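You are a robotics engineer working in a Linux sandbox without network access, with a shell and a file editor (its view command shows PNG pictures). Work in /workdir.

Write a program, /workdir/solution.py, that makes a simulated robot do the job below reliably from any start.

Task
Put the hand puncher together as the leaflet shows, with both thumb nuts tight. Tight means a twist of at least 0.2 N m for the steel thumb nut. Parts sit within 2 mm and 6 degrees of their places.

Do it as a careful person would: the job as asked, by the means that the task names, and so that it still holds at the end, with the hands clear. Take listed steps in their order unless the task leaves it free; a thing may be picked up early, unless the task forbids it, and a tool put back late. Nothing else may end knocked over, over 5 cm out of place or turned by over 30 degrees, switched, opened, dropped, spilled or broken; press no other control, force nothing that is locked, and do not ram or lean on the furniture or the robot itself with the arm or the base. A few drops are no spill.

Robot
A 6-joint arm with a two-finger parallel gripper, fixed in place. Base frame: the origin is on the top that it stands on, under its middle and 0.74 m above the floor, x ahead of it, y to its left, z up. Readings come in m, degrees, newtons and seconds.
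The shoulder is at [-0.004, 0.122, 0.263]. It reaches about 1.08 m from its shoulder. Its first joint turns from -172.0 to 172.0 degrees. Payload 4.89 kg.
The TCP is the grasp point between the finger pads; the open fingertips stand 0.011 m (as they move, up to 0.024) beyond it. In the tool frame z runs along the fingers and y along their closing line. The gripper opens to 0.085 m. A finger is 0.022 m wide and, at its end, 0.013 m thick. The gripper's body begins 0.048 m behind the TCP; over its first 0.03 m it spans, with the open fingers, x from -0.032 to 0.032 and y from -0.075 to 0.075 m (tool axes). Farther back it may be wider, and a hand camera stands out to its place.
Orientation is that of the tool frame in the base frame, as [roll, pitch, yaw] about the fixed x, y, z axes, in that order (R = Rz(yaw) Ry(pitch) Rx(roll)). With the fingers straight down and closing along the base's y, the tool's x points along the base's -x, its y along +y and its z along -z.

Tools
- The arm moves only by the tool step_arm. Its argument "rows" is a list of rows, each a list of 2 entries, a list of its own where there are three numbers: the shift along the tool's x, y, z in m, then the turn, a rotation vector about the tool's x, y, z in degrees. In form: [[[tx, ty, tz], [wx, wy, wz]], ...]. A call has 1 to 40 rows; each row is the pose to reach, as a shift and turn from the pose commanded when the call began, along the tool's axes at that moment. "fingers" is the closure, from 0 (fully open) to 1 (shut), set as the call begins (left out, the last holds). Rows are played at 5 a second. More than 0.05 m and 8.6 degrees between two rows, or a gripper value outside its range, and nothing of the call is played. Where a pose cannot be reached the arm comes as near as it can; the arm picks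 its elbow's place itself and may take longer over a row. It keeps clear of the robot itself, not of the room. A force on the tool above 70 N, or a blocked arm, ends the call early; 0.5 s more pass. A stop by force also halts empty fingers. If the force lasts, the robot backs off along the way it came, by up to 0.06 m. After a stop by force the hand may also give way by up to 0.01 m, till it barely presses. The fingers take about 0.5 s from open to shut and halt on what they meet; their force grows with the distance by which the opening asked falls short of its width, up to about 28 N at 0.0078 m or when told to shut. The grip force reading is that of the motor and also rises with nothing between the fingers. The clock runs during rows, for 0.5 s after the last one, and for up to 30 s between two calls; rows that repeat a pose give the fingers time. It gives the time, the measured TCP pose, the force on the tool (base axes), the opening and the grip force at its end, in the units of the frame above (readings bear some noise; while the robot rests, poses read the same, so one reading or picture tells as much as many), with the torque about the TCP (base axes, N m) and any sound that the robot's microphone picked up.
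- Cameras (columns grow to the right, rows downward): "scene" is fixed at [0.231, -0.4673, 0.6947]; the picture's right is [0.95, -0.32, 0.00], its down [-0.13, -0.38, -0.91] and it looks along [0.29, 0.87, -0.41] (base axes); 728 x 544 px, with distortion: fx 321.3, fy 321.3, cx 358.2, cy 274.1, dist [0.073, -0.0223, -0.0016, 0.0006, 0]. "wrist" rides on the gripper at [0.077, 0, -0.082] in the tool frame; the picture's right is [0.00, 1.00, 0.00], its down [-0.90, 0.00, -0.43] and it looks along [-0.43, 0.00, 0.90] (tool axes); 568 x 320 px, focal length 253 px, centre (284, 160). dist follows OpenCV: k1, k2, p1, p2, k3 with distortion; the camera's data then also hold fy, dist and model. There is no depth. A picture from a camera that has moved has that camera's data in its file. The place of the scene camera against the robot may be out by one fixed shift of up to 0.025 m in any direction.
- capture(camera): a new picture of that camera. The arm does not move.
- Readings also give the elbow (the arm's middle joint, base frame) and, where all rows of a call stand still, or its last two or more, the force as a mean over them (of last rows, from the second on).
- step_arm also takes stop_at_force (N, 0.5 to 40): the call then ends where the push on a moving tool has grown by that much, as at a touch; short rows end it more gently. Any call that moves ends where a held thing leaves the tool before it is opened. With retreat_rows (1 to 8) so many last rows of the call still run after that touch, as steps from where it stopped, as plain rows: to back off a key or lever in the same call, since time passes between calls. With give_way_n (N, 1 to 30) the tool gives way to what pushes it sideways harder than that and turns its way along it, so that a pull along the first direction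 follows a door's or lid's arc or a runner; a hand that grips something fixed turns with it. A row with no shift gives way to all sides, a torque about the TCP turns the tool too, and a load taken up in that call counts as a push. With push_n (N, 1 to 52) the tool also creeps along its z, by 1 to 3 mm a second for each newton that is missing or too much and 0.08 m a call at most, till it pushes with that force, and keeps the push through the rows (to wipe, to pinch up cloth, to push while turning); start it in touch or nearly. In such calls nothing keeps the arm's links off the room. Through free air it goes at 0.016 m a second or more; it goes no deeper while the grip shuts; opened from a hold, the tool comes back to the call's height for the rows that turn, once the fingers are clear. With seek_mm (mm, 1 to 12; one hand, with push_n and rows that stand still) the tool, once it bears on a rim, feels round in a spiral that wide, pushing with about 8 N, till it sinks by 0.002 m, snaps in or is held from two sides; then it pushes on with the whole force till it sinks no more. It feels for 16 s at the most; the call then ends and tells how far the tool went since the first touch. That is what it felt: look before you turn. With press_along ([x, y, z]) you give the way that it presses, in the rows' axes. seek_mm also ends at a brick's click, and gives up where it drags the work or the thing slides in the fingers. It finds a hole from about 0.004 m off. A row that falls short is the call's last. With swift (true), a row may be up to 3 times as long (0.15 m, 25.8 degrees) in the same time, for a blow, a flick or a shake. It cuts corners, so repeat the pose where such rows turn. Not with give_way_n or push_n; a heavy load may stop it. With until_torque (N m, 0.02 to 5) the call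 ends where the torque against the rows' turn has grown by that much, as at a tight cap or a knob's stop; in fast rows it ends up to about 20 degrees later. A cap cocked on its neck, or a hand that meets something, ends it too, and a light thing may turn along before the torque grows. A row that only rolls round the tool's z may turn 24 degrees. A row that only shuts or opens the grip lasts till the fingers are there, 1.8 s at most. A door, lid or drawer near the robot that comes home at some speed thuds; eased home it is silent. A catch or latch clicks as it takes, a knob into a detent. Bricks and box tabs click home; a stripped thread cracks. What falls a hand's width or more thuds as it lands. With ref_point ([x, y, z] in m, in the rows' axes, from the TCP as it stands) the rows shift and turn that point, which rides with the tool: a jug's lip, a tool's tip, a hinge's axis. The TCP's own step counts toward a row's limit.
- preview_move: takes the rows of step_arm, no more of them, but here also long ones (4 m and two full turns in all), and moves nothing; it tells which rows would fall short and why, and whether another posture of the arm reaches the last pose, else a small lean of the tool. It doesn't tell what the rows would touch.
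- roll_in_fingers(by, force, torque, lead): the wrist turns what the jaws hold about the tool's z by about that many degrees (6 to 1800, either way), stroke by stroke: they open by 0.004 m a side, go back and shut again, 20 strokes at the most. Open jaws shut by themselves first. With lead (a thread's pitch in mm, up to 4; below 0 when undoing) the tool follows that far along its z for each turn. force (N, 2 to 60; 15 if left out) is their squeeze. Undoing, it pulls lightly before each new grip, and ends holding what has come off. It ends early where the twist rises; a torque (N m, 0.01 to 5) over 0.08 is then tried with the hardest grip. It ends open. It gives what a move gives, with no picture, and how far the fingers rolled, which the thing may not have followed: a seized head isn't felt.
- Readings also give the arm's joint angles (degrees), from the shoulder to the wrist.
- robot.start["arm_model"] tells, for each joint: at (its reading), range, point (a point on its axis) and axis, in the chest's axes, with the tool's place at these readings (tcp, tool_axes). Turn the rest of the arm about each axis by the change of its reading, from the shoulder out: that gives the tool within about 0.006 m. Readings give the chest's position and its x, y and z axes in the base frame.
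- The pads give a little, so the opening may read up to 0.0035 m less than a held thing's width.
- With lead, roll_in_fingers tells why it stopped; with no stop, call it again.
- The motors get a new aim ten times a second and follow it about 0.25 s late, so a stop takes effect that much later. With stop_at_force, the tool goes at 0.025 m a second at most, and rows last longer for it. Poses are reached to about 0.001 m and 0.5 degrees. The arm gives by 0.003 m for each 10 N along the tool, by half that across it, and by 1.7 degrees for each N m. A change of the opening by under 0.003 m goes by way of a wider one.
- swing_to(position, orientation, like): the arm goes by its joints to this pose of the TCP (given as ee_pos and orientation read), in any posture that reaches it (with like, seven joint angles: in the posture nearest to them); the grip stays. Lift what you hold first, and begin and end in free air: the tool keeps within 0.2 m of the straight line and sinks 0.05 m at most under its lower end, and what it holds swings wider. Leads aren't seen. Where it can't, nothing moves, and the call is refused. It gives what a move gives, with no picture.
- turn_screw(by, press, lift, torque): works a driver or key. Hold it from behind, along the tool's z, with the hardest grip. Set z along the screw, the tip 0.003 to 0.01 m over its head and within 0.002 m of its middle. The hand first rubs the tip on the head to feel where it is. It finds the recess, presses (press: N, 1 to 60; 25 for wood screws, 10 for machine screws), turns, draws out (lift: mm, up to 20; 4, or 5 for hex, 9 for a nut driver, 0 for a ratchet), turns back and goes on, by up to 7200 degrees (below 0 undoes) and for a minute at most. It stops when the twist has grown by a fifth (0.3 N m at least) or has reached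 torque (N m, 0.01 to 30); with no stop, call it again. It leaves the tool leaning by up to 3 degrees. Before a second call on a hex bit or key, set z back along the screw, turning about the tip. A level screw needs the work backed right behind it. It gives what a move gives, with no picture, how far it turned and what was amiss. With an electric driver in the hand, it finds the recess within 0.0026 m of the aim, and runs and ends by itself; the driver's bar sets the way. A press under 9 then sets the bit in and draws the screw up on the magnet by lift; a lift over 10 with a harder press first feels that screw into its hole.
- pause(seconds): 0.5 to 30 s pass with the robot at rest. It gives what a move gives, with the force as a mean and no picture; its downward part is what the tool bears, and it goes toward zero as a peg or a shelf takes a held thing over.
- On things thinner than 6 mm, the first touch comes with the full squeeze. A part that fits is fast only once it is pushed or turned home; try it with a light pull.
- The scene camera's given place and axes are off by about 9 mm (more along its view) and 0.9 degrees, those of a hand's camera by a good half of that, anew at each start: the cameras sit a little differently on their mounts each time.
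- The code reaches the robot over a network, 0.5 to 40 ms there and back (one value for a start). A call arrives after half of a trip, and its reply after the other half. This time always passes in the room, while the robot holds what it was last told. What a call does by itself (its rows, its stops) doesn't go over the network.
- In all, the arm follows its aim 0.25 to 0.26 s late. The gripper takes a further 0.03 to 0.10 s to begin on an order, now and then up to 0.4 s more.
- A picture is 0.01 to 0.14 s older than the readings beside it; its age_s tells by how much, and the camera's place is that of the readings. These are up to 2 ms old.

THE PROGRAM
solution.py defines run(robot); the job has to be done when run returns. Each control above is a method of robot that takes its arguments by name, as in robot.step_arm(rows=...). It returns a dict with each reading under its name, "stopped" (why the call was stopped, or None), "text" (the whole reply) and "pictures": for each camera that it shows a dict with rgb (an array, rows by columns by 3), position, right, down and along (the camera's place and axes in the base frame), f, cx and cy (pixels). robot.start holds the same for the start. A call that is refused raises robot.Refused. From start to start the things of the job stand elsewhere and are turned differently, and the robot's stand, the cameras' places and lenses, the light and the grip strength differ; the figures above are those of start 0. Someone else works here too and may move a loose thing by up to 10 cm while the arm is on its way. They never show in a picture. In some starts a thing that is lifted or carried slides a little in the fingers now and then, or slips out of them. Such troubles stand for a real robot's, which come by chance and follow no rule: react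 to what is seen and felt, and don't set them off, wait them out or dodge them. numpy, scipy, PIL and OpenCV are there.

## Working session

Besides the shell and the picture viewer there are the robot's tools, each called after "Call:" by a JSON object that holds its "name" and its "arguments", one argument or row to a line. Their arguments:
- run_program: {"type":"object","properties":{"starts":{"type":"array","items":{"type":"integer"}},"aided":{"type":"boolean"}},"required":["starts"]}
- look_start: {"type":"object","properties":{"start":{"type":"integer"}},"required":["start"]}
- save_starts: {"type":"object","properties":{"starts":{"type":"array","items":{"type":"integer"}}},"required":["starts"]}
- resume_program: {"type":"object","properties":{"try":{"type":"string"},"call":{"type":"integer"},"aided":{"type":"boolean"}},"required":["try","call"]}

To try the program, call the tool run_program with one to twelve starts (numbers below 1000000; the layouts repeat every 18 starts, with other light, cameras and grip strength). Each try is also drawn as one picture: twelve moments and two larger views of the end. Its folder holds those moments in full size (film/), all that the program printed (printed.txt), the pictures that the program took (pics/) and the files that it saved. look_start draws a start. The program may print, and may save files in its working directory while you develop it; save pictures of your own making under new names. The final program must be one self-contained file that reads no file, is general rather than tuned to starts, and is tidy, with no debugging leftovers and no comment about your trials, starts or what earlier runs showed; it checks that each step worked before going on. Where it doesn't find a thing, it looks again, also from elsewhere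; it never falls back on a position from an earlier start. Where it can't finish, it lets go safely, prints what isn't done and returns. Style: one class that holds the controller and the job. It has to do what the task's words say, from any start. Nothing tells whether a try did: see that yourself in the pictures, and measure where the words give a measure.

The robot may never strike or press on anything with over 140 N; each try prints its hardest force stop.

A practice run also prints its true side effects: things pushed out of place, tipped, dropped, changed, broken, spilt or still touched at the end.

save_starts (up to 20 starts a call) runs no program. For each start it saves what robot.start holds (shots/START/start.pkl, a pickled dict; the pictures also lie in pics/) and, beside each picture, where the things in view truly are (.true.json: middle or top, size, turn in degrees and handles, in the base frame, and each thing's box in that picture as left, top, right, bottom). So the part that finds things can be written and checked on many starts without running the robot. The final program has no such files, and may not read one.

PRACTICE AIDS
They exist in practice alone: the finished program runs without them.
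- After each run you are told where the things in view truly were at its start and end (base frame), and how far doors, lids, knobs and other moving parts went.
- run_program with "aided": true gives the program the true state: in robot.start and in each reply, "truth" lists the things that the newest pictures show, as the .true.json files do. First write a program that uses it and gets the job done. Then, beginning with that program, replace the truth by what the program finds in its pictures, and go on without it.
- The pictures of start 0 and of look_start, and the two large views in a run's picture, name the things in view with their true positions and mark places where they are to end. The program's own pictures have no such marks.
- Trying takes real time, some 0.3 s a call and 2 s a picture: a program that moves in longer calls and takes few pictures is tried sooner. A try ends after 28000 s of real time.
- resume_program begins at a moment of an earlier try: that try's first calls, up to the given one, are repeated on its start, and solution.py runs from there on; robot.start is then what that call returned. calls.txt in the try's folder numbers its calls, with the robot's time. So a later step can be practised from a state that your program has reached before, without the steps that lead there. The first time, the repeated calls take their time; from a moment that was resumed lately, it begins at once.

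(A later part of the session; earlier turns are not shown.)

```bash
cd /workdir; cat src/50_job.py
```

```text
# ---------------------------------------------------------------- the robot and its job

HIGH = 0.4
THREAD_PITCH = 1.25 * MM
TIGHT_TORQUES = (0.3, 0.26, 0.23, 0.21)  # N m; the lower ones serve where the pads slip before the first is reached
LONGEST_SLIDE = 0.009
MOST_STALLS = 7
SWEEPS = ((0, 0), (0.08, 120), (-0.08, -120), (0, 60))  # each with its shift to the side and the camera's turn
ANYWHERE = grid(np.arange(0.0, 1.25, 0.01), np.arange(-1.1, 0.9, 0.01), [0.0])


class Setback(Exception):
    """A step did not work as planned."""


class Assembler:
    def __init__(self, robot):
        self.robot = robot
        self.read(robot.start)
        self.mount_error = np.zeros(6)
        self.calibrated = False
        self.cloth = self.table = self.board = self.base = self.held = None
        self.scenery, self.loose, self.failed_grasps = [], [], []
        self.slots = empty_slots()

    # ---- moving

    def read(self, reply):
        self.p = np.array(reply["ee_pos"])
        self.R = Rotation.from_euler("xyz", reply["orientation"], degrees=True).as_matrix()
        self.pose = self.p, self.R
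        self.opening = reply["opening"]
        return reply["stopped"]

    def call(self, control, **arguments):
        """Runs one of the robot's controls; returns why it stopped early, if it did."""
        try:
            stopped = self.read(getattr(self.robot, control)(**arguments))
        except self.robot.Refused as refusal:
            raise Setback(f"{control} was refused: {refusal}") from refusal
        if self.held and self.opening < self.held.width / 2:
            kind, self.held = self.held.kind, None
            raise Setback(f"the {kind} is no longer in the fingers")
        return stopped

    def play(self, poses, **options):
        while poses:
            if norm(poses[0][0] - self.p) > 0.035 or norm(turn_vector(self.R.T @ poses[0][1])) > 6:
                poses = between(self.pose, poses[0]) + poses[1:]
            turned = [norm(turn_vector(self.R.T @ R)) > 150 for _, R in poses[:39]] + [True]
            count = turned.index(True) + 1
            rows = [[((p - self.p) @ self.R).tolist(), turn_vector(self.R.T @ R).tolist()] for p, R in poses[:count]]
            stopped = self.call("step_arm", rows=rows, **options)
            if stopped:
                return stopped
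            poses = poses[count:]

    def move(self, poses):
        """Goes through free air along the poses."""
        stopped = self.play(poses)
        if stopped or norm(poses[-1][0] - self.p) > 0.015:
            raise Setback(stopped or "the arm fell short of its aim")

    def go_straight(self, pose, step):
        self.move(between(self.pose, pose, step) + [pose])

    def travel(self, pose):
        poses = route(self.pose, pose, self.opening, self.things(), self.held, self.table)
        if not poses:
            raise Setback("there is no clear way for the arm")
        self.move(poses)

    def settle(self, pose):
        for _ in range(2):
            if norm(pose[0] - self.p) > 0.4 * MM or norm(turn_vector(self.R.T @ pose[1])) > 0.3:
                self.go_straight(pose, 0.003)

    def feel(self, target, force, step):
        """Shifts the tool toward a point until it meets something; returns how far it is from the point."""
        shares = spread(0, 1, step / max(norm(target - self.p), step))[1:]
        self.play([shifted(self.pose, t * (target - self.p)) for t in shares], stop_at_force=force)
        return norm(target - self.p)

    def set_fingers(self, opening):
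        self.play([self.pose] * 2, fingers=float(np.clip(1 - opening / FULL_OPENING, 0, 1)))

    def release(self):
        """Opens a little and leaves upward."""
        width, self.held = self.opening, None
        self.set_fingers(width + RELEASE_GAP + 1.5 * MM)
        self.rise(0.045)

    def rise(self, height):
        self.go_straight(lifted(self.pose, self.p[2] + height), 0.015)

    # ---- looking

    def fitted(self):
        return [slot for slot in self.slots if slot.filled]

    def to_fit(self):
        return [slot for slot in self.slots if not slot.filled]

    def in_place(self, slot):
        return carried(slot, self.base.p, self.base.R)

    def assembly(self):
        return members(self.base, self.fitted()) if self.base else []

    def things(self):
        return self.scenery + self.loose + self.assembly()

    def look(self):
        view = prepare(self.robot.capture(camera="wrist")["pictures"]["wrist"], self.opening, *self.pose)
        mount(view, self.mount_error, 4 if self.calibrated else 12)
        if self.cloth is None:
            self.cloth = cloth_tone([view])
        classify(view, self.cloth)
        return view

    def look_down(self, way, radius):
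        self.travel((radius * along(way) + HIGH * UP, tool_axes(way)))
        return self.look()

    def look_at(self, target, reach, earlier=(), facing=None):
        """A view of the target, or none if the arm cannot get there."""
        place = plan_view(target, reach, self.pose, self.things(), earlier, facing)
        if not place:
            return []
        self.travel(place.pose)
        return [self.look()]

    def look_round(self, target, reach, count):
        """Views of the target from different sides."""
        if self.opening < FULL_OPENING - 0.005:
            self.set_fingers(FULL_OPENING)
        views = []
        for _ in range(count):
            views += self.look_at(target, reach, views)
        if not views:
            raise Setback("there is no place to look from")
        return views

    # ---- finding things

    def take_stock(self, sweeps):
        """Finds out anew where everything is and which parts are in place."""
        self.set_fingers(FULL_OPENING)
        views = self.overview()
        if self.calibrated:
            self.review_all()
        else:
            self.calibrate_camera(views)
        self.survey(views, sweeps)

    def overview(self):
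        """Finds the base, the board and the leaflet from high up."""
        if not self.scenery:
            self.rise(HIGH - self.p[2])
        views = []
        for way in (heading(self.base.p) if self.base else -15, 20, -55, 60):
            views.append(self.look_down(way, 0.42))
            if self.find_base(views):
                break
        else:
            raise Setback("the base is nowhere to be seen")
        views += [self.look_down(heading(self.base.p), radius) for radius in (0.6, 0.82)]
        self.cloth = cloth_tone(views[-3:-1])
        for view in views:
            classify(view, self.cloth)
        self.find_scenery(views)
        return views

    def find_base(self, views):
        found = find_large("base", views, None, [], ANYWHERE)
        guesses = [centred("base", found.R @ turn(UP, yaw), centre(found)) for yaw in (0, 180)] if found else []
        bases = [fit(guess, views, [], RESTING, riders=self.fitted()) for guess in guesses + self.assembly()[:1]]
        scores = [support(members(base, self.fitted()), views, []) for base in bases]
        if bases and max(scores) > CONVINCING or found and found.score > 0.3:
            self.base = bases[np.argmax(scores)]
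            return True

    def find_scenery(self, views):
        """The board and the leaflet that faces it; whatever stands beside the leaflet is kept clear of as a whole."""
        self.table, found = map_table(views), []
        places = ANYWHERE[within(self.table.hull, ANYWHERE)]
        for kind in ("board", "leaflet"):
            thing = find_large(kind, views, None, found + self.assembly(), places, *found, last_seen=self.scenery)
            if not thing or thing.score < 0.3:
                raise Setback(f"the {kind} is nowhere to be seen")
            found.append(thing)
        self.board, leaflet = found
        self.scenery = [self.board, leaflet, body("clutter", leaflet.R, leaflet.p)]

    def calibrate_camera(self, far_views):
        """Finds how the camera sits on its mount, from views all round the bare base."""
        views = []
        for way, reach in ((-135, 0.16), (-45, 0.2), (45, 0.16), (135, 0.2)):
            views += self.look_at(self.base.p + 0.018 * UP, reach, facing=heading(self.base.p) + way)
        blue = [Record(**{**vars(view), "tensor": edge_tensor(cv2.GaussianBlur(view.colour["blue"], (0, 0), 1.5))})
                for view in views]
        rough, error = calibrate(self.base, blue, self.mount_error, (24, 18, 12, 8, 6))
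        results = []
        for yaw in (0, 180):
            base, fine = calibrate(centred("base", rough.R @ turn(UP, yaw), centre(rough)), views, error, (6, 4, 3, 2, 1.5))
            results.append((support([base], views, []), base, fine))
        score, base, error = max(results, key=lambda result: result[0])
        if len(views) < 3 or score < 0.65:
            raise Setback("the views of the base do not agree")
        self.base, self.mount_error = calibrate(base, views + far_views, error, (3, 2, 1.5, 1.2, 1, 1, 1))
        self.calibrated = True
        for view in far_views:
            mount(view, self.mount_error)

    def survey(self, far_views, sweeps):
        """Finds the loose parts by so many sweeps along the table, and by more while some are missing or in doubt."""
        wanted = Counter(slot.kind for slot in self.to_fit())
        way = unit((self.board.p - self.base.p) * FLAT)
        length = norm(self.board.p - self.base.p)
        views = []
        for count, (side, spin) in enumerate(SWEEPS, 1):
            for step in spread(-0.1, length + 0.2, 0.13):
                target = self.base.p + step * way + side * np.cross(UP, way)
                views += self.look_at(target, 0.28, facing=heading(way) + spin)
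            if count < min(sweeps, len(SWEEPS)):
                continue
            self.find_scenery(far_views + views)
            known = self.scenery + self.assembly()
            large = []
            for kind in ("strip", "bar"):
                part = wanted[kind] and find_large(kind, views + far_views[-1:], self.table, known + large, ANYWHERE)
                if part and part.score > CONVINCING:
                    large.append(part)
            small = {kind: count for kind, count in wanted.items() if SHAPES[kind].round}
            self.loose = large + find_small(small, views, self.table, known + large)
            self.table = map_table(far_views + views, self.loose)
            if sum(part.score > CERTAIN for part in self.loose) == len(self.to_fit()):
                return

    def inspect(self, part):
        """Looks closely at a loose part and returns it as it truly lies, with the views of it."""
        views = self.look_round(thickest(part), 0.15, 2) if part.shape.round else self.look_round(centre(part), 0.2, 3)
        others = without(self.things(), part)
        if part.shape.round:
            found = find_round(part.kind, clues(part.kind, views, self.table, others), others, thickest(part), 0.024)
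        else:
            found = find_large(part.kind, views, self.table, others, ANYWHERE[norm(ANYWHERE - part.p * FLAT) < 0.03])
        if not found or found.score < CONVINCING:
            raise Setback(f"the {part.kind} is not where it was")
        if part.kind == "nut" and wrong_way_up(found, views):
            found = flipped(found)
        found.views = views
        self.loose = without(self.loose, part) + [found]
        return found

    def locate_base(self, views, riders, in_front):
        others = self.scenery + self.loose + [in_front]
        base = fit(self.base, views, others, stiffness([1, 1, 0.03], [0.03, 0.03, 1]), riders=riders)
        if support(members(base, riders), views, others, unseen=1) < CONVINCING:
            raise Setback("the base is not where it was")
        self.base = base

    def seated(self, slot, views):
        """The part as it sits in its place, or None; a nut may sit anywhere on its stud."""
        planned = self.in_place(slot)
        others = self.scenery + members(self.base, without(self.fitted(), slot))
        play = 0.008 if slot.kind == "nut" else 0
        guesses = [body(slot.kind, planned.R, planned.p + rise * UP) for rise in np.linspace(0, play, 5 if play else 1)]
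        part = max((fit(guess, views, others, stiffness(2, 2), (3, 2, 1.5, 1, 1)) for guess in guesses),
                   key=lambda part: support([part], views, others))
        part.rise = part.p[2] - planned.p[2]
        shown = support([part], views, others) > 0.55 and colour_shares(part, clues(slot.kind, views, None, []))[0] > 0.2
        aside = norm((thickest(part) - thickest(planned) if part.shape.round else part.p - planned.p) * FLAT)
        if shown and aside < 2 * MM and -2 * MM < part.rise < play + 2 * MM and tilt(part) < 6:
            return part

    def review(self, slot):
        """Checks from two sides whether a place holds its part, and returns the part if so."""
        believed, slot.filled = slot.filled, True
        try:
            views = self.look_round(centre(self.in_place(slot)), 0.17, 2)
        finally:
            slot.filled = believed
        self.locate_base(views, without(self.fitted(), slot), self.in_place(slot))
        part = self.seated(slot, views)
        slot.filled, slot.tight = bool(part), bool(part) and slot.tight
        return part

    def review_all(self):
        """Checks the places of the parts that show, and those that are to be filled next."""
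        next_kinds = [slot.kind for slot in self.to_fit()[:1]]
        for slot in self.slots[::-1]:
            if (slot.filled or slot.kind in next_kinds) and not any(covers(upper, slot) for upper in self.fitted()):
                self.review(slot)

    # ---- handling parts

    def way_down(self, slopes, things):
        """A planner that puts a held part on bare cloth between the base and the board."""
        spots = free_spots(self.table, self.base.p + 0.2 * unit(self.board.p - self.base.p), things)
        return lambda held, start: plan_set_down(held, start, slopes, spots, self.table, things)

    def choose_grasp(self, part, slot):
        """A grasp that serves to fit the part; failing that, one to put it down more handily."""
        others, spec = without(self.things(), part), GRIPS[part.kind]
        if slot and (part.kind in ("strip", "bar", "pin") or tilt(part) < 1):
            goal = self.in_place(slot)
            grasp = plan_grasp(part, self.pose, spec.steepest, spec.lowest,
                               lambda held, start: plan_insertion(held, start, goal, others), others, self.failed_grasps)
            if grasp:
                return grasp, True
        for slopes in STANCES[part.kind]:
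            grasp = plan_grasp(part, self.pose, 180, -1 if slopes == LYING else 2.5 * MM,
                               self.way_down(slopes, others), others, self.failed_grasps)
            if grasp:
                return grasp, False
        return None, False

    def pick(self, part, grasp):
        """Takes a part as planned; the grasp counts as failed until the part is in the fingers."""
        others = without(self.things(), part)
        self.failed_grasps.append(grasp.pose)
        self.set_fingers(grasp.opening)
        before = shifted(grasp.pose, -APPROACH * grasp.R[:, 2])
        self.travel(before)
        self.settle(before)
        if self.feel(grasp.pose[0], 6, 0.004) > 0.004:
            raise Setback(f"something is in the way to the {part.kind}")
        view = self.look()
        ties = stiffness([2, 2, 0.1], [0.1, 0.1, 2]) if tilt(part) % 179 < 1 else stiffness(1, 2)
        seen = fit(grasp.part, [view] + part.views, others, ties, (3, 2, 1.5, 1, 1))
        if support([seen], [view], others) < 0.3:
            raise Setback(f"the {part.kind} is not between the fingers")
        self.set_fingers(0)
        if not min(grasp.width, grasp.spec.width) - 0.004 < self.opening < grasp.width + 0.005:
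            raise Setback(f"the fingers did not close on the {part.kind}")
        self.held = gripped(seen, grasp.spec, self.pose, self.opening)
        self.loose = without(self.loose, part)
        self.failed_grasps.pop()
        self.held.first_seen = self.see_held(self.look())

    def see_held(self, view):
        """The held part in the tool frame, as a view shows it."""
        ties = stiffness([2, 0.2, 2], [0.3, 3, 0.3], self.R)
        fits = [fit(carried(self.held, self.p + rise * MM * UP, self.R), [view], [], ties) for rise in (0, -2, 2)]
        return relative(max(fits, key=lambda part: support([part], [view], [])), *self.pose)

    def set_down(self):
        """Puts the held part on bare cloth and returns it as it should lie."""
        for slopes in STANCES[self.held.kind]:
            place = self.way_down(slopes, self.things())(self.held, self.pose)
            if place:
                break
        else:
            raise Setback(f"there is no room to put the {self.held.kind} down")
        self.travel(shifted(place.pose, (SKIM if self.held.shape.round else 0.03) * UP))
        if self.feel(place.pose[0] - 0.004 * UP, 3, 0.002) > 0.015:
            self.table.cells = self.table.cells[norm(self.table.cells - place.spot) > 0.04 + self.held.shape.size[0] / 2]
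            raise Setback(f"something lies where the {self.held.kind} was to be put down")
        part = carried(self.held, *self.pose)
        self.loose.append(part)
        self.release()
        return part

    def make_room(self, part):
        """Helps a part that cannot be grasped: rakes it in if it is too far, else moves a close neighbour."""
        def gap(other):
            return distance(skin(other), part).min()

        strips = [other for other in self.loose if other.kind == "strip"]
        if strips and part.shape.round and norm(centre(part)) > FAR:
            self.rake_in(part, strips[0])
            return
        for other in sorted((other for other in without(self.loose, part) if gap(other) < 0.06), key=gap):
            other = self.inspect(other)
            grasp, _ = self.choose_grasp(other, None)
            if grasp:
                self.pick(other, grasp)
                self.set_down()
                return
        raise Setback(f"the {part.kind} cannot be grasped as it lies")

    def rake_in(self, part, strip):
        """Draws a part nearer that lies beyond the arm's reach, with the strip as a hook."""
        strip = self.inspect(strip)
        others = without(self.things(), strip, part)
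        grasp = plan_grasp(strip, self.pose, 180, 2.5 * MM, lambda held, start: plan_rake(held, start, part, others),
                           others + [part], self.failed_grasps)
        if not grasp:
            raise Setback(f"the {part.kind} is out of reach")
        self.pick(strip, grasp)
        plan = plan_rake(self.held, self.pose, part, others)
        if plan:
            self.travel(shifted(plan.pose, 0.04 * UP))
            if self.feel(plan.pose[0], 3, 0.002) < 0.01:
                self.feel(self.p + plan.stroke, 8, 0.003)
                part.p = part.p + (self.p - plan.pose[0]) * FLAT
        self.set_down()

    def insert(self, slot):
        """Carries the held part to its place and lowers it in; tells whether it went all the way."""
        for _ in range(2):
            plan = plan_insertion(self.held, self.pose, self.in_place(slot), self.things())
            if not plan:
                return False
            self.travel(shifted(plan.pose, (slot.depth + 0.016) * UP))
            if self.feel(plan.pose[0] + (slot.depth + LONGEST_SLIDE) * UP, 5, 0.004) > 0.006:
                raise Setback(f"something is in the way of the {slot.kind}")
            view = self.look()
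            seen = self.see_held(view)
            if min(norm(turn_vector(seen.R.T @ before.R)) for before in (self.held, self.held.first_seen)) > 6:
                return False
            self.locate_base([view], self.fitted(), carried(self.held, *self.pose))
            goal = self.in_place(slot)
            if self.held.shape.round:
                goal.R = plan.pose[1] @ self.held.R
            end = holding(self.held, goal)
            if self.lower_into(slot, end):
                return True
            self.feel(np.r_[self.p[:2], end[0][2] + slot.depth + 0.016], 15, 0.003)
        return False

    def lower_into(self, slot, end):
        """Feels down to the end pose, and round for the opening where the part comes to bear too early.

        A part that has sunk in the fingers is home early: it is then hemmed in, or has gone most of a long way.
        """
        self.settle(shifted(end, (slot.depth + LONGEST_SLIDE) * UP))
        before, hemmed_in = np.inf, False
        for attempt in range(4):
            self.feel(np.r_[(self.p if attempt else end[0])[:2], end[0][2] - 0.003], 4, MM)
            short = self.p[2] - end[0][2]
            if slot.kind == "nut" and (attempt or short < slot.depth - 1.2 * MM):
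                return short < slot.depth + 1.5 * MM
            stays = before - short < 1.5 * MM and short < LONGEST_SLIDE
            if short < 1.3 * MM or stays and (hemmed_in or slot.depth > 2 * LONGEST_SLIDE):
                return True
            if attempt < 3:
                before = short
                hemmed_in = self.play([self.pose] * 2, push_n=6, seek_mm=3, press_along=(-UP @ self.R).tolist())
        return False

    def twist(self, degrees, torque):
        """Turns the nut between the jaws; tells whether its twist reached the torque on the way."""
        stopped = self.call("roll_in_fingers", by=degrees, force=15, torque=torque, lead=THREAD_PITCH / MM)
        if self.opening < GRIPS["nut"].width / 2:
            raise Setback("the nut is not between the jaws")
        return "torque asked for" in (stopped or "")

    def screw_down(self, slot):
        """Turns a nut till it bears, or till the fingertips are about to touch the bar; tells whether it bears."""
        self.held = None
        for _ in range(6):
            room = self.p[2] - finger_depth(GRIPS["nut"].width) - self.in_place(slot).p[2] - 0.8 * MM
            if room < 0.1 * MM:
                break
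            if self.twist(min(360 * room / THREAD_PITCH, 1800), TIGHT_TORQUES[-1]):
                return True
        return False

    def install(self, slot):
        """Brings a part to its place, by way of the cloth if it cannot be fitted as it lies."""
        parts = sorted((part for part in self.loose if part.kind == slot.kind), key=lambda part: norm(part.p - self.base.p))
        if not parts:
            raise Setback(f"no loose {slot.kind} was found")
        part = parts[0]
        for _ in range(6):
            part = self.inspect(part)
            grasp, direct = self.choose_grasp(part, slot)
            if not grasp:
                self.make_room(part)
                continue
            self.pick(part, grasp)
            if direct and self.insert(slot):
                slot.filled = True
                if slot.kind == "nut":
                    self.screw_down(slot)
                    self.rise(0.045)
                else:
                    self.release()
                if not self.review(slot):
                    raise Setback(f"the {slot.kind} does not sit in its place")
                return
            part = self.set_down()
        raise Setback(f"the {slot.kind} does not go into its place")

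    def tighten(self, slot):
        """Tries the twist of a nut on its stud once more, and checks that it has come down on the bar."""
        nut = self.review(slot)
        if not nut:
            raise Setback("a nut is not on its stud")
        nut = body("nut", np.eye(3), self.in_place(slot).p + max(nut.rise, 0) * UP)
        others = self.scenery + self.loose + members(self.base, without(self.fitted(), slot))
        grasp = plan_grasp(nut, self.pose, 1, GRIPS["nut"].lowest, lambda held, start: Record(cost=0), others)
        if not grasp:
            raise Setback("a nut cannot be reached")
        self.set_fingers(grasp.opening)
        self.travel(shifted(grasp.pose, 0.025 * UP))
        if self.feel(grasp.pose[0], 6, 0.003) > 0.004:
            raise Setback("something is in the way to a nut")
        self.settle(grasp.pose)
        twisted = self.screw_down(slot) and any(self.twist(90, torque) for torque in TIGHT_TORQUES)
        self.rise(0.045)
        nut = self.review(slot)
        slot.tight = bool(twisted and nut and nut.rise < 3 * MM)
        if not slot.tight:
            raise Setback("a nut did not come tight")

    # ---- the job

    def assemble(self):
        for slot in self.slots:
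            if slot.kind == "spring":
                for nut in self.slots:
                    if nut.kind == "nut" and not nut.tight:
                        self.tighten(nut)
            if not slot.filled:
                self.install(slot)

    def let_go(self):
        """Leaves the hand empty, open and above the parts."""
        try:
            if self.held:
                self.set_down()
        except Setback as setback:
            print(f"Setback: {setback}.")
        if self.held:
            self.feel(self.p * FLAT, 3, 0.003)
        if self.held or self.p[2] < 0.12:
            self.release()

    def undone(self):
        return ([f"fit a {slot.kind}" for slot in self.to_fit()]
                + ["tighten a nut" for slot in self.slots if slot.kind == "nut" and not slot.tight])

    def run(self):
        """Does the job; after a setback it takes stock and goes on, until too many in a row bring no progress."""
        stalls, fewest = 0, len(self.undone())
        while stalls < MOST_STALLS:
            try:
                self.let_go()
                self.take_stock(sweeps=1 + stalls)
                self.assemble()
                break
            except (Setback, ValueError) as setback:  # the latter comes of pictures that show too little to work with
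                print(f"Setback: {setback}.")
                left = len(self.undone())
                stalls, fewest = 1 if left < fewest else stalls + 1, min(left, fewest)
        try:
            self.let_go()
            self.look_down(heading(self.p), 0.5)
        except Setback as setback:
            print(f"The hand could not withdraw: {setback}.")
        left = self.undone()
        print(f"Not done: {', '.join(left)}." if left else "The hand puncher is assembled and both nuts are tight.")


def run(robot):
    Assembler(robot).run()
```

```bash
cd /workdir; cat src/30_vision.py src/35_finding.py
```

```text
# ---------------------------------------------------------------- pictures

def edge_tensor(image):
    gx, gy = (np.atleast_3d(cv2.Scharr(image, cv2.CV_32F, *order, scale=1 / 32)) for order in ((1, 0), (0, 1)))
    return np.dstack([(gx * gx).sum(2), (gx * gy).sum(2), (gy * gy).sum(2)])


def prepare(shot, opening, tool_p, tool_R):
    """A wrist picture with its edges, the camera's data and the state of the hand."""
    logs = np.log(cv2.GaussianBlur(shot["rgb"].astype(np.float32), (0, 0), 0.6) + 20)
    axes = Rotation.from_matrix(np.column_stack([shot["right"], shot["down"], shot["along"]])).as_matrix()
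    return Record(rgb=shot["rgb"], tensor=edge_tensor(logs), given_p=np.array(shot["position"], float), given_R=axes,
                  f=shot["f"], middle=np.array([shot["cx"], shot["cy"]]) - 0.5, opening=opening, tool_p=tool_p, tool_R=tool_R)


def mount(view, error, margin=4):
    """Corrects the camera's place by its mounting error (shift, turn) and masks the fingers."""
    view.p = view.given_p + view.given_R @ error[:3]
    view.R = view.given_R @ Rotation.from_rotvec(error[3:]).as_matrix()
    if margin:
        taken = np.zeros(view.rgb.shape[:2], np.uint8)
        for box in finger_boxes(view.opening):
            box[4] = max(box[4], -0.072)
            corners = project(view, box_corners(box) @ view.tool_R.T + view.tool_p)
            cv2.fillConvexPoly(taken, cv2.convexHull(np.int32(np.round(corners))), 1)
        view.free = 1 - cv2.dilate(taken, np.ones((2 * margin + 1,) * 2, np.uint8))
        view.free[:2] = view.free[-2:] = view.free[:, :2] = view.free[:, -2:] = 0


def project(view, points):
    local = (points - view.p) @ view.R
    return local[..., :2] / np.maximum(local[..., 2:], 1e-3) * view.f + view.middle


def sample(image, pixels, how=cv2.INTER_LINEAR):
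    pixels = np.asarray(pixels, np.float32)
    count = pixels.size // 2
    rows = np.zeros((count // 256 + 1, 256, 2), np.float32)
    rows.reshape(-1, 2)[:count] = pixels.reshape(-1, 2).clip(-1e4, 1e4)
    values = cv2.remap(image, rows, None, how).reshape(-1, *image.shape[2:])
    return values[:count].reshape(pixels.shape[:-1] + image.shape[2:])


def in_sight(view, points, things=()):
    free = sample(view.free, project(view, points), cv2.INTER_NEAREST) > 0
    return free & ~hidden(points, view.p, things)


def seen_edges(view, thing, others):
    """The visible edge points of a thing with their pixels and the edges' normals in the picture."""
    points, tangents = edges(thing, view.p)
    keep = in_sight(view, points, [thing]) & ~hidden(points, view.p, others, -0.5 * MM)
    points, tangents = points[keep], tangents[keep]
    pixels = project(view, points)
    way = unit(project(view, points + 1e-4 * tangents) - pixels)
    return points, pixels, np.column_stack([-way[:, 1], way[:, 0]])


def contrast(view, pixels, normals, how=cv2.INTER_LINEAR):
    """The colour gradient along the normals, less the one across them."""
    J = sample(view.tensor, pixels, how)
    nx, ny = normals[..., 0], normals[..., 1]
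    through = J[..., 0] * nx * nx + 2 * J[..., 1] * nx * ny + J[..., 2] * ny * ny
    return np.sqrt(np.maximum(3 * through - 2 * (J[..., 0] + J[..., 2]), 0))


def strength(contrasts):
    return contrasts ** 2 / (contrasts ** 2 + 0.04 ** 2)


def match_edges(view, thing, others, reach):
    """For each visible edge point: the picture's edge nearby, as an offset in pixels with a weight,
    and the pixels by which the point moves across the edge for each metre in space."""
    points, pixels, normals = seen_edges(view, thing, others)
    steps = spread(-2 * reach - 1, 2 * reach + 1, 0.5)
    profile = contrast(view, pixels[:, None] + normals[:, None] * steps[:, None], normals[:, None], cv2.INTER_CUBIC)
    before, here, after = profile[:, :-2], profile[:, 1:-1], profile[:, 2:]
    worth = (here > before) * (here >= after) * np.sqrt(here) * strength(here) * np.exp(-0.5 * (steps[1:-1] / reach) ** 2)
    best = np.arange(len(points)), worth.argmax(1)
    before, here, after = before[best], here[best], after[best]
    shift = np.clip(0.5 * (after - before) / np.maximum(2 * here - before - after, 1e-9), -0.5, 0.5)
    offsets = steps[1:-1][best[1]] + shift * (steps[1] - steps[0])
    local = (points - view.p) @ view.R
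    rates = np.column_stack([normals, -(normals * local[:, :2]).sum(1) / local[:, 2]]) * view.f / local[:, 2:]
    weights = (worth[best] > 0) * strength(here) / (1 + (2 * offsets / reach) ** 2)
    return points, offsets, weights, rates @ view.R.T


def moved(thing, shift, spin):
    return centred(thing.kind, Rotation.from_rotvec(spin).as_matrix() @ thing.R, centre(thing) + shift)


def stiffness(shift, spin, axes=np.eye(3)):
    """Weights that tie a fit to its first guess, from the doubts (mm, degrees) along the given axes."""
    out = np.zeros((6, 6))
    out[:3, :3] = axes @ np.diag((np.ones(3) * shift * MM) ** -2.0) @ axes.T
    out[3:, 3:] = axes @ np.diag(np.radians(np.ones(3) * spin) ** -2.0) @ axes.T
    return out


RESTING = stiffness([20, 20, 0.03], [0.03, 0.03, 20])
LOOSE = stiffness(6, 10)


def departure(thing, guess):
    return np.r_[centre(thing) - centre(guess), np.radians(turn_vector(thing.R @ guess.R.T))]


def fit(thing, views, others, ties, reaches=(4, 3, 2, 1.5, 1.2, 1, 1), riders=()):
    """Moves a model, and any that ride on it, until their edges lie on those in the pictures."""
    guess = thing
    for reach in reaches:
        normal, pull = ties.copy(), -ties @ departure(thing, guess)
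        group = members(thing, riders)
        for view, member in product(views, group):
            points, offsets, weights, rates = match_edges(view, member, others + without(group, member), reach)
            jacobian = np.hstack([rates, np.cross(points - centre(thing), rates)])
            normal += jacobian.T * weights @ jacobian
            pull += jacobian.T * weights @ offsets
        step = np.linalg.solve(normal, pull)
        thing = moved(thing, step[:3], step[3:])
    return thing


def support(group, views, others, unseen=0.0):
    """From 0 to 1: the share of the things' visible edges that the pictures show; near `unseen` if few are visible."""
    shown, count = 10 * unseen, 10
    for view, member in product(views, group):
        _, pixels, normals = seen_edges(view, member, others + without(group, member))
        near = pixels[:, None] + normals[:, None] * np.array([[-0.5], [0], [0.5]])
        shown += strength(contrast(view, near, normals[:, None]).max(1)).sum()
        count += len(pixels)
    return shown / count


def calibrate(base, views, error, reaches):
    """Fits the base and the camera's mounting error together, to views from all round."""
    guess, ties = base, block_diag(RESTING, stiffness([4, 4, 10], 1))
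    for reach in reaches:
        normal, pull = ties.copy(), -ties @ np.r_[departure(base, guess), error]
        for view in views:
            mount(view, error, margin=0)
            points, offsets, weights, rates = match_edges(view, base, [], reach)
            jacobian = np.hstack([rates, np.cross(points - centre(base), rates),
                                  -rates @ view.R, -np.cross(points - view.p, rates) @ view.R])
            normal += jacobian.T * weights @ jacobian
            pull += jacobian.T * weights @ offsets
        step = np.linalg.solve(normal, pull)
        base, error = moved(base, step[:3], step[3:6]), error + step[6:]
    return base, error


# ---------------------------------------------------------------- finding things by colour

CONVINCING, CERTAIN = 0.4, 0.52
RANDOM = np.random.default_rng(0)


def ramp(x, zero, one):
    return np.clip((x - zero) / (one - zero), 0, 1)


def tones(view):
    """Warmth, magenta and lightness of each pixel, in hundredths of a natural logarithm."""
    red, green, blue = np.moveaxis(100 * np.log(cv2.GaussianBlur(view.rgb.astype(np.float32), (0, 0), 1.0) + 8), 2, 0)
    return np.dstack([red - blue, (red + blue) / 2 - green, green])


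def cloth_tone(views):
    """The tones of the table cloth: the largest dark surface in views from high up."""
    pixels = np.vstack([tones(view)[view.free > 0][::7] for view in views])
    rough = np.median(pixels[pixels[:, 2] < np.percentile(pixels[:, 2], 35)], 0)
    return np.median(pixels[(abs(pixels - rough) < [6, 4, 40]).all(1)], 0)


def classify(view, cloth):
    """Notes how well each pixel agrees with each material."""
    warm, magenta, light = np.moveaxis(tones(view) - np.float32(cloth), 2, 0)
    overexposed = ramp(cv2.blur(view.rgb, (3, 3)).min(2).astype(np.float32), 205, 228)
    warm *= 1 - overexposed
    bare = ramp(abs(warm), 14, 8) * ramp(magenta, -5, -2.5) * ramp(light, 55, 35) * ramp(light, -70, -50)
    plain = ramp(warm, -16, -8) * ramp(warm, 28, 18) * (1 - bare)
    brass = np.maximum(ramp(magenta, -19, -26) * ramp(warm, 25, 45), ramp(warm, 80, 100) * ramp(magenta, 0, -10))
    view.colour = {"cloth": bare,
                   "red": ramp(magenta, 8, 18) * ramp(warm, 30, 60),
                   "wood": ramp(warm, 18, 28) * ramp(magenta, 0, -5) * (1 - brass),
                   "brass": np.maximum(brass, 0.6 * ramp(light, 110, 135) * ramp(warm, 45, 30)),
                   "blue": ramp(warm, -4, -14) * ramp(warm, -75, -60) * ramp(magenta, -2, -5) * ramp(light, 95, 75),
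                   "white": plain * ramp(light, 60, 85),
                   "steel": plain * (0.4 + 0.6 * ramp(light, -35, -5)),
                   "black": plain * (0.4 + 0.6 * ramp(light, 25, -5))}


def outline(view, points):
    """The pixels inside the convex outline of some points."""
    mask = np.zeros(view.free.shape, np.uint8)
    ahead = points[(points - view.p) @ view.R[:, 2] > 0.015]
    if len(ahead) > 2:
        cv2.fillConvexPoly(mask, cv2.convexHull(np.int32(np.round(8 * project(view, ahead)))), 1, shift=3)
    return mask


def silhouette(view, thing, first=0):
    return np.max([outline(view, hull @ thing.R.T + thing.p) for hull in thing.shape.hulls[first:]], axis=0)


def grown(mask, pixels):
    return cv2.dilate(mask, cv2.getStructuringElement(cv2.MORPH_ELLIPSE, (2 * int(round(pixels)) + 1,) * 2))


def bridged(mask, pixels):
    return 1 - grown(1 - grown(mask, pixels), pixels)


def map_table(views, parts=()):
    """The cells of the table top that are bare cloth once the parts are gone, their rim and their convex hull."""
    xs, ys = np.arange(-0.1, 1.4, 0.005), np.arange(-1.2, 1.0, 0.005)
    cells = grid(xs, ys, [0.0]).reshape(len(xs), len(ys), 3)
    seen = [sample(cv2.blur(view.colour["cloth"], (3, 3)) * view.free, project(view, cells)) > 0.8 for view in views]
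    patches = ndimage.label(ndimage.binary_opening(np.any(seen, axis=0), iterations=2))[0]
    bare = patches == 1 + np.bincount(patches.ravel())[1:].argmax()
    hull = ConvexHull(cells[bare][:, :2]).equations
    for part in parts:
        bare |= (distance(cells + centre(part)[2] * UP, part) < 0.02) & within(hull, cells)
    rim = bare & ~ndimage.binary_erosion(bare)
    return Record(cells=cells[bare], rim=cells[rim], to_rim=KDTree(cells[rim]).query, hull=hull)


def within(hull, points):
    return np.all([points[..., :2] @ side[:2] + side[2] < 0 for side in hull], axis=0)


def marks(view, flats):
    """Three masks: the faces of some flat things, their own edges, and patches where other edges betray something."""
    faces = np.max([silhouette(view, flat) for flat in flats], axis=0)
    own, scale = np.zeros_like(faces), view.f / min(norm(centre(flat) - view.p) for flat in flats)
    for flat in flats:
        for pixel in np.int32(np.round(seen_edges(view, flat, without(flats, flat))[1])):
            cv2.circle(own, pixel.tolist(), int(0.004 * scale + 1), 1, -1)
    own = bridged(own, 0.007 * scale)
    strange = faces * (1 - own) * (view.tensor[..., 0] + view.tensor[..., 2] > 0.075 ** 2)
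    faces = grown(faces, 2)
    return faces, own * faces, bridged(strange, 0.007 * scale)


def clues(kind, views, table, known):
    """For each view: how well its pixels suit the kind, and which of them may show it at all.

    Known things of a like colour are left out; but on the strip and the bar, a nut or pin shows by its edges.
    The drawings on the leaflet count as paper.
    """
    colour, plain = SHAPES[kind].colour, {"white", "steel", "black"}
    flats = [thing for thing in known if thing.kind in ("strip", "bar") and kind in ("nut", "pin")]
    out = []
    for view in views:
        usable, suits = view.free * (outline(view, table.rim) if table else 1), view.colour[colour]
        for thing in without(known, *flats):
            alike = thing.shape.colour == colour or {thing.shape.colour, colour} <= plain
            if thing.kind == "leaflet" or alike:
                usable = usable * (1 - grown(silhouette(view, thing), 5 if thing.kind == "leaflet" else 2))
            elif thing.kind == "base" and colour in plain:
                usable = usable * (1 - grown(silhouette(view, thing, first=1), 2))
        if kind == "leaflet":
            suits = bridged(np.uint8(suits > 0.5), 10)
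        if flats:
            faces, own, patches = marks(view, flats)
            usable, suits = usable * (1 - own), np.where(faces, patches * ramp(suits, 0.4, 0.8), suits)
        out.append(Record(view=view, usable=np.float32(usable), suits=np.float32(suits * usable)))
    return out


def colour_shares(thing, clue_list):
    """The share of a thing's colour within its outline, and in a ring round it."""
    totals = np.zeros((2, 2))
    for clue in clue_list:
        view = clue.view
        inner = silhouette(view, thing)
        ring = grown(inner, max(2, 0.003 * view.f / norm(view.p - centre(thing)))) - inner
        for row, mask in enumerate((inner, ring)):
            totals[row] += clue.suits[mask > 0].sum(), clue.usable[mask > 0].sum()
    return totals[:, 0] / (totals[:, 1] + [40, 20])


def agreement(thing, clue_list, others):
    """From 0 to 1: how well the colours and edges in the pictures bear out a thing's pose."""
    inner, ring = colour_shares(thing, clue_list)
    return 0.5 * (inner - ring) + 0.5 * support([thing], [clue.view for clue in clue_list], others)


@lru_cache(maxsize=None)
def stencil(kind):
    """Points in and round the broad face of a large thing, weighted +1 inside and against that outside."""
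    model = body(kind, np.eye(3), np.zeros(3))
    count = np.arange(233)
    shares = np.column_stack([(count + 0.5) / 233, (count * 144 + 0.5) % 233 / 233])
    if kind == "leaflet":
        corner, end, _, top = np.array(LEAFLET_FACE) * MM
        points = corner + (shares * 1.2 - 0.1) @ [end - corner, top - corner]
    else:
        span = model.shape.size[:2] + 2 * min(0.3 * model.shape.size[1], 0.03)
        points = np.column_stack([(shares - 0.5) * span, np.full(233, 0.007)])
    inside = distance(points, model) < 0.5 * MM
    return points, np.where(inside, 1 / inside.sum(), -0.7 / (~inside).sum())


def search_large(kind, clue_list, places, tilting, fronting):
    """The pose that best covers the kind's colour, by a random search that narrows round the best tries."""
    points, weights = stencil(kind)
    maps = [cv2.blur(clue.suits - 0.4 * clue.usable, (3, 3)) for clue in clue_list]

    def votes(spots):
        return sum(sample(image, project(clue.view, spots)) for clue, image in zip(clue_list, maps))

    def axes(poses):
        return Rotation.from_euler("xyz", poses[:, 3:], degrees=True).as_matrix()

    to_places = KDTree(places).query
    likely = places[votes(places + points[weights > 0].mean(0) * UP + 0.005 * UP * tilting) > 0]
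    if not len(likely):
        return None
    poses = np.zeros((4000, 6))
    poses[:, :3] = likely[RANDOM.integers(len(likely), size=len(poses))] + 0.007 * UP * tilting
    poses[:, 5] = RANDOM.uniform(0, 360, len(poses))
    length = SHAPES[kind].size[0]
    doubt = np.array([0.08 * length, 0.08 * length, 0.006 * tilting, 5 * tilting, 3 * tilting, 8])
    for scale, keep in ((1, 60), (0.7, 20), (0.5, 10), (0.35, 6), (0.25, 4), (0.15, 1)):
        worth = votes(points @ axes(poses).transpose(0, 2, 1) + poses[:, None, :3]) @ weights
        worth -= 10 * (to_places(poses[:, :3])[0] > 0.025)
        if fronting:
            worth -= 10 * ((unit(poses[:, :3] - fronting.p) * axes(poses)[:, :, 1]).sum(1) < 0.7)
        best = poses[np.argsort(-worth)[:keep]]
        poses = np.vstack([best, np.repeat(best, 900 // keep, 0) + scale * doubt * RANDOM.normal(size=(900 // keep * keep, 6))])
    return body(kind, axes(best)[0], best[0, :3])


def best_of(things, count):
    return sorted(things, key=lambda thing: -thing.score)[:count]


def find_large(kind, views, table, known, places, fronting=None, last_seen=()):
    """The base, board, leaflet, strip or bar, with its `score`; None if its colour is nowhere.

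    It is sought at the given places and where it was last seen, with its front toward the thing `fronting`.
    """
    clue_list = clues(kind, views, table, known)
    tilting = kind in ("strip", "bar")
    rough = search_large(kind, clue_list, places, tilting, fronting)
    if not rough:
        return None

    def tried(guess, ties, price):
        thing = fit(guess, views, known, ties, (12, 9, 6, 4, 3, 2, 1.5, 1, 1)[2 * tilting:])
        thing.score, thing.terms = agreement(thing, clue_list, known) - price, (ties, price)
        return thing

    found = [tried(thing, RESTING, 0) for thing in last_seen if thing.kind == kind]
    for yaw in (0,) if fronting else (0, 180):
        R = rough.R @ turn(UP, yaw)
        guess = body(kind, R, rough.p + (rough.R - R) @ rough.shape.hulls[0].mean(0))
        level = turn(UP, heading(guess.R[:, 0]))
        floors = {ground(point, known) for point in np.linspace(guess.p - 0.01 * guess.R[:, 1], guess.p + 0.01 * guess.R[:, 1], 3)}
        found += [tried(body(kind, level, guess.p * FLAT + floor * UP), RESTING, 0) for floor in (floors if tilting else [0])]
        if tilting:
            found.append(tried(guess, stiffness(6, [3, 8, 8], guess.R), 0.02))
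    for thing in best_of(found, 2) if tilting and best_of(found, 1)[0].score < 0.75 else []:
        found += [tried(moved(thing, 0.008 * thing.R @ along(way), np.zeros(3)), *thing.terms) for way in range(0, 360, 90)]
    return best_of(found, 1)[0]


def bulk(kind):
    """The middle and the radius of a round part's thickest drum."""
    _, _, radius, z0, z1 = SHAPES[kind].drums[0]
    return (z0 + z1) / 2 * UP, radius


def thickest(part):
    return part.p + part.R @ bulk(part.kind)[0]


def blob_votes(kind, clue_list, spots):
    """How much the pictures look like a lone patch of the part's colour and size at each spot."""
    total, weight = 0, 0.6
    for clue in clue_list:
        view = clue.view
        radius = bulk(kind)[1] * view.f / norm(view.p - spots.mean(0)).clip(0.08, max(view.p[2] * 1.15, 0.1))
        both = np.dstack([clue.suits, clue.usable])
        inner, outer = (cv2.GaussianBlur(both, (0, 0), k * radius) for k in (0.55, 1.5))
        patch = inner[..., 0] / (inner[..., 1] + 0.05) - outer[..., 0] / (outer[..., 1] + 0.05)
        votes = sample(np.dstack([patch * inner[..., 1], inner[..., 1]]), project(view, spots))
        total, weight = total + votes[:, 0], weight + votes[:, 1]
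    return total / weight


def stances(kind, floors, uneven, height):
    """The ways in which a round part may stand, lie or (a pin) hang in a hole, as (axes, height of its bulk, ties, price)."""
    middle, radius = bulk(kind)
    around = range(0, 180 if kind in REVERSIBLE else 360, 30)
    for floor in floors:
        yield np.eye(3), floor + middle[2], RESTING, 0
        if kind not in REVERSIBLE:
            yield turn([1, 0, 0], 180), floor + SHAPES[kind].size[2] - middle[2], RESTING, 0.01
        if kind == "pin" and floor > 0.03:
            yield np.eye(3), floor + middle[2] - 0.03, stiffness([20, 20, 1], [0.03, 0.03, 20]), 0
    for floor in floors:
        for way in around:
            yield turn(along(way), 90), floor + radius, stiffness([20, 20, 0.5], [3, 3, 20]), 0.02
    if uneven:
        for slant, way in [(0, 0)] + [(slant, way) for slant in (25, 50, 70) for way in range(0, 360, 30)]:
            yield turn(along(way), slant), height, LOOSE, 0.03


def at_rest(part, things):
    """Whether a round part neither floats nor is sunk in something."""
    points = skin(part)
    gap = min([points[:, 2].min()] + [distance(points, thing).min() for thing in things])
    return gap < 0.005 and all(distance(thickest(part), thing) > 0.003 for thing in things)


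def find_round(kind, clue_list, known, near, reach, enough=1.0):
    """The best-fitting pose of a round part within reach of a point, with its `score`."""
    middle, radius = bulk(kind)
    spots = near * FLAT + grid(spread(-reach, reach, MM), spread(-reach, reach, MM), np.arange(6, 70, 2) * MM)
    votes = blob_votes(kind, clue_list, spots)
    peak = spots[votes.argmax()]
    floors = sorted({ground(peak + offset, known) for offset in [np.zeros(3), *circle(0, 0, 0, radius * 0.4, 4)[0]]})
    uneven = len({ground(peak + offset, known) for offset in [np.zeros(3), *circle(0, 0, 0, radius + 0.004, 12)[0]]}) > 1
    views = [clue.view for clue in clue_list]

    def tried(R, spot, ties, price):
        thing = fit(body(kind, R, spot - R @ middle), views, known, ties, (3, 2, 1.5, 1, 1))
        thing.score = agreement(thing, clue_list, known) - price - 0.2 * (not at_rest(thing, known))
        thing.terms, thing.views = (ties, price), views
        return thing

    found = []
    for R, height, ties, price in stances(kind, floors, uneven, peak[2]):
        spot = spots[np.argmax(votes - 1e3 * abs(spots[:, 2] - height))] * FLAT + height * UP
        found.append(tried(R, spot, ties, price))
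        if found[-1].score > enough:
            return found[-1]
    for count in (4, 2, 1, 1):
        for thing, way in product(best_of(found, count), range(20 * count, 20 * count + 360, 60)):
            found.append(tried(thing.R, thickest(thing) + 0.003 * along(way), *thing.terms))
            if thing.terms[0] is LOOSE:
                found.append(tried(turn(thing.R @ along(way), 14) @ thing.R, thickest(thing), *thing.terms))
    return best_of(found, 1)[0]


def wrong_way_up(nut, views):
    """Whether a nut's upper face shows the ring of its collar where the model has it plain, or the other way round."""
    plain = nut.R[2, 2] > 0
    ring = circle(0, 0, 14 * MM if plain else MM, 7.5 * MM, 24)[0] @ nut.R.T + nut.p
    edginess = np.median([sample(view.tensor, project(view, ring))[:, ::2].sum(1) for view in views])
    return abs(nut.R[2, 2]) > 0.7 and (edginess > 0.055 ** 2) == plain


def find_small(wanted, views, table, known):
    """The loose round parts in the views, at most as many of each kind as wanted."""
    low, high = table.rim.min(0), table.rim.max(0)
    spots = grid(np.arange(low[0], high[0], 0.005), np.arange(low[1], high[1], 0.005), [0.0])
    spots = spots[within(table.hull, spots) & (norm(spots) > 0.25)]
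    spots = (spots + np.arange(8, 70, 7)[:, None, None] * MM * UP).reshape(-1, 3)
    candidates = []
    for kind, count in wanted.items():
        clue_list = clues(kind, views, table, known)
        votes = blob_votes(kind, clue_list, spots)
        for _ in range(count + 7):
            peak = spots[votes.argmax()]
            if votes.max() < 0.12:
                break
            votes[norm((spots - peak) * FLAT) < 0.02] = 0
            seeing = sorted((clue for clue in clue_list if sample(clue.usable, project(clue.view, peak[None]))[0] > 0.5),
                            key=lambda clue: norm(clue.view.p - peak))
            if seeing:
                candidates.append(find_round(kind, seeing[:4], known, peak, 0.008, enough=0.7))
    found = []
    for thing in best_of(candidates, len(candidates)):
        if thing.score > CONVINCING and sum(other.kind == thing.kind for other in found) < wanted[thing.kind]:
            unexplained = colour_shares(thing, clues(thing.kind, thing.views, table, known + found))[0]
            if unexplained > 0.3:
                found.append(thing)
    return found
```

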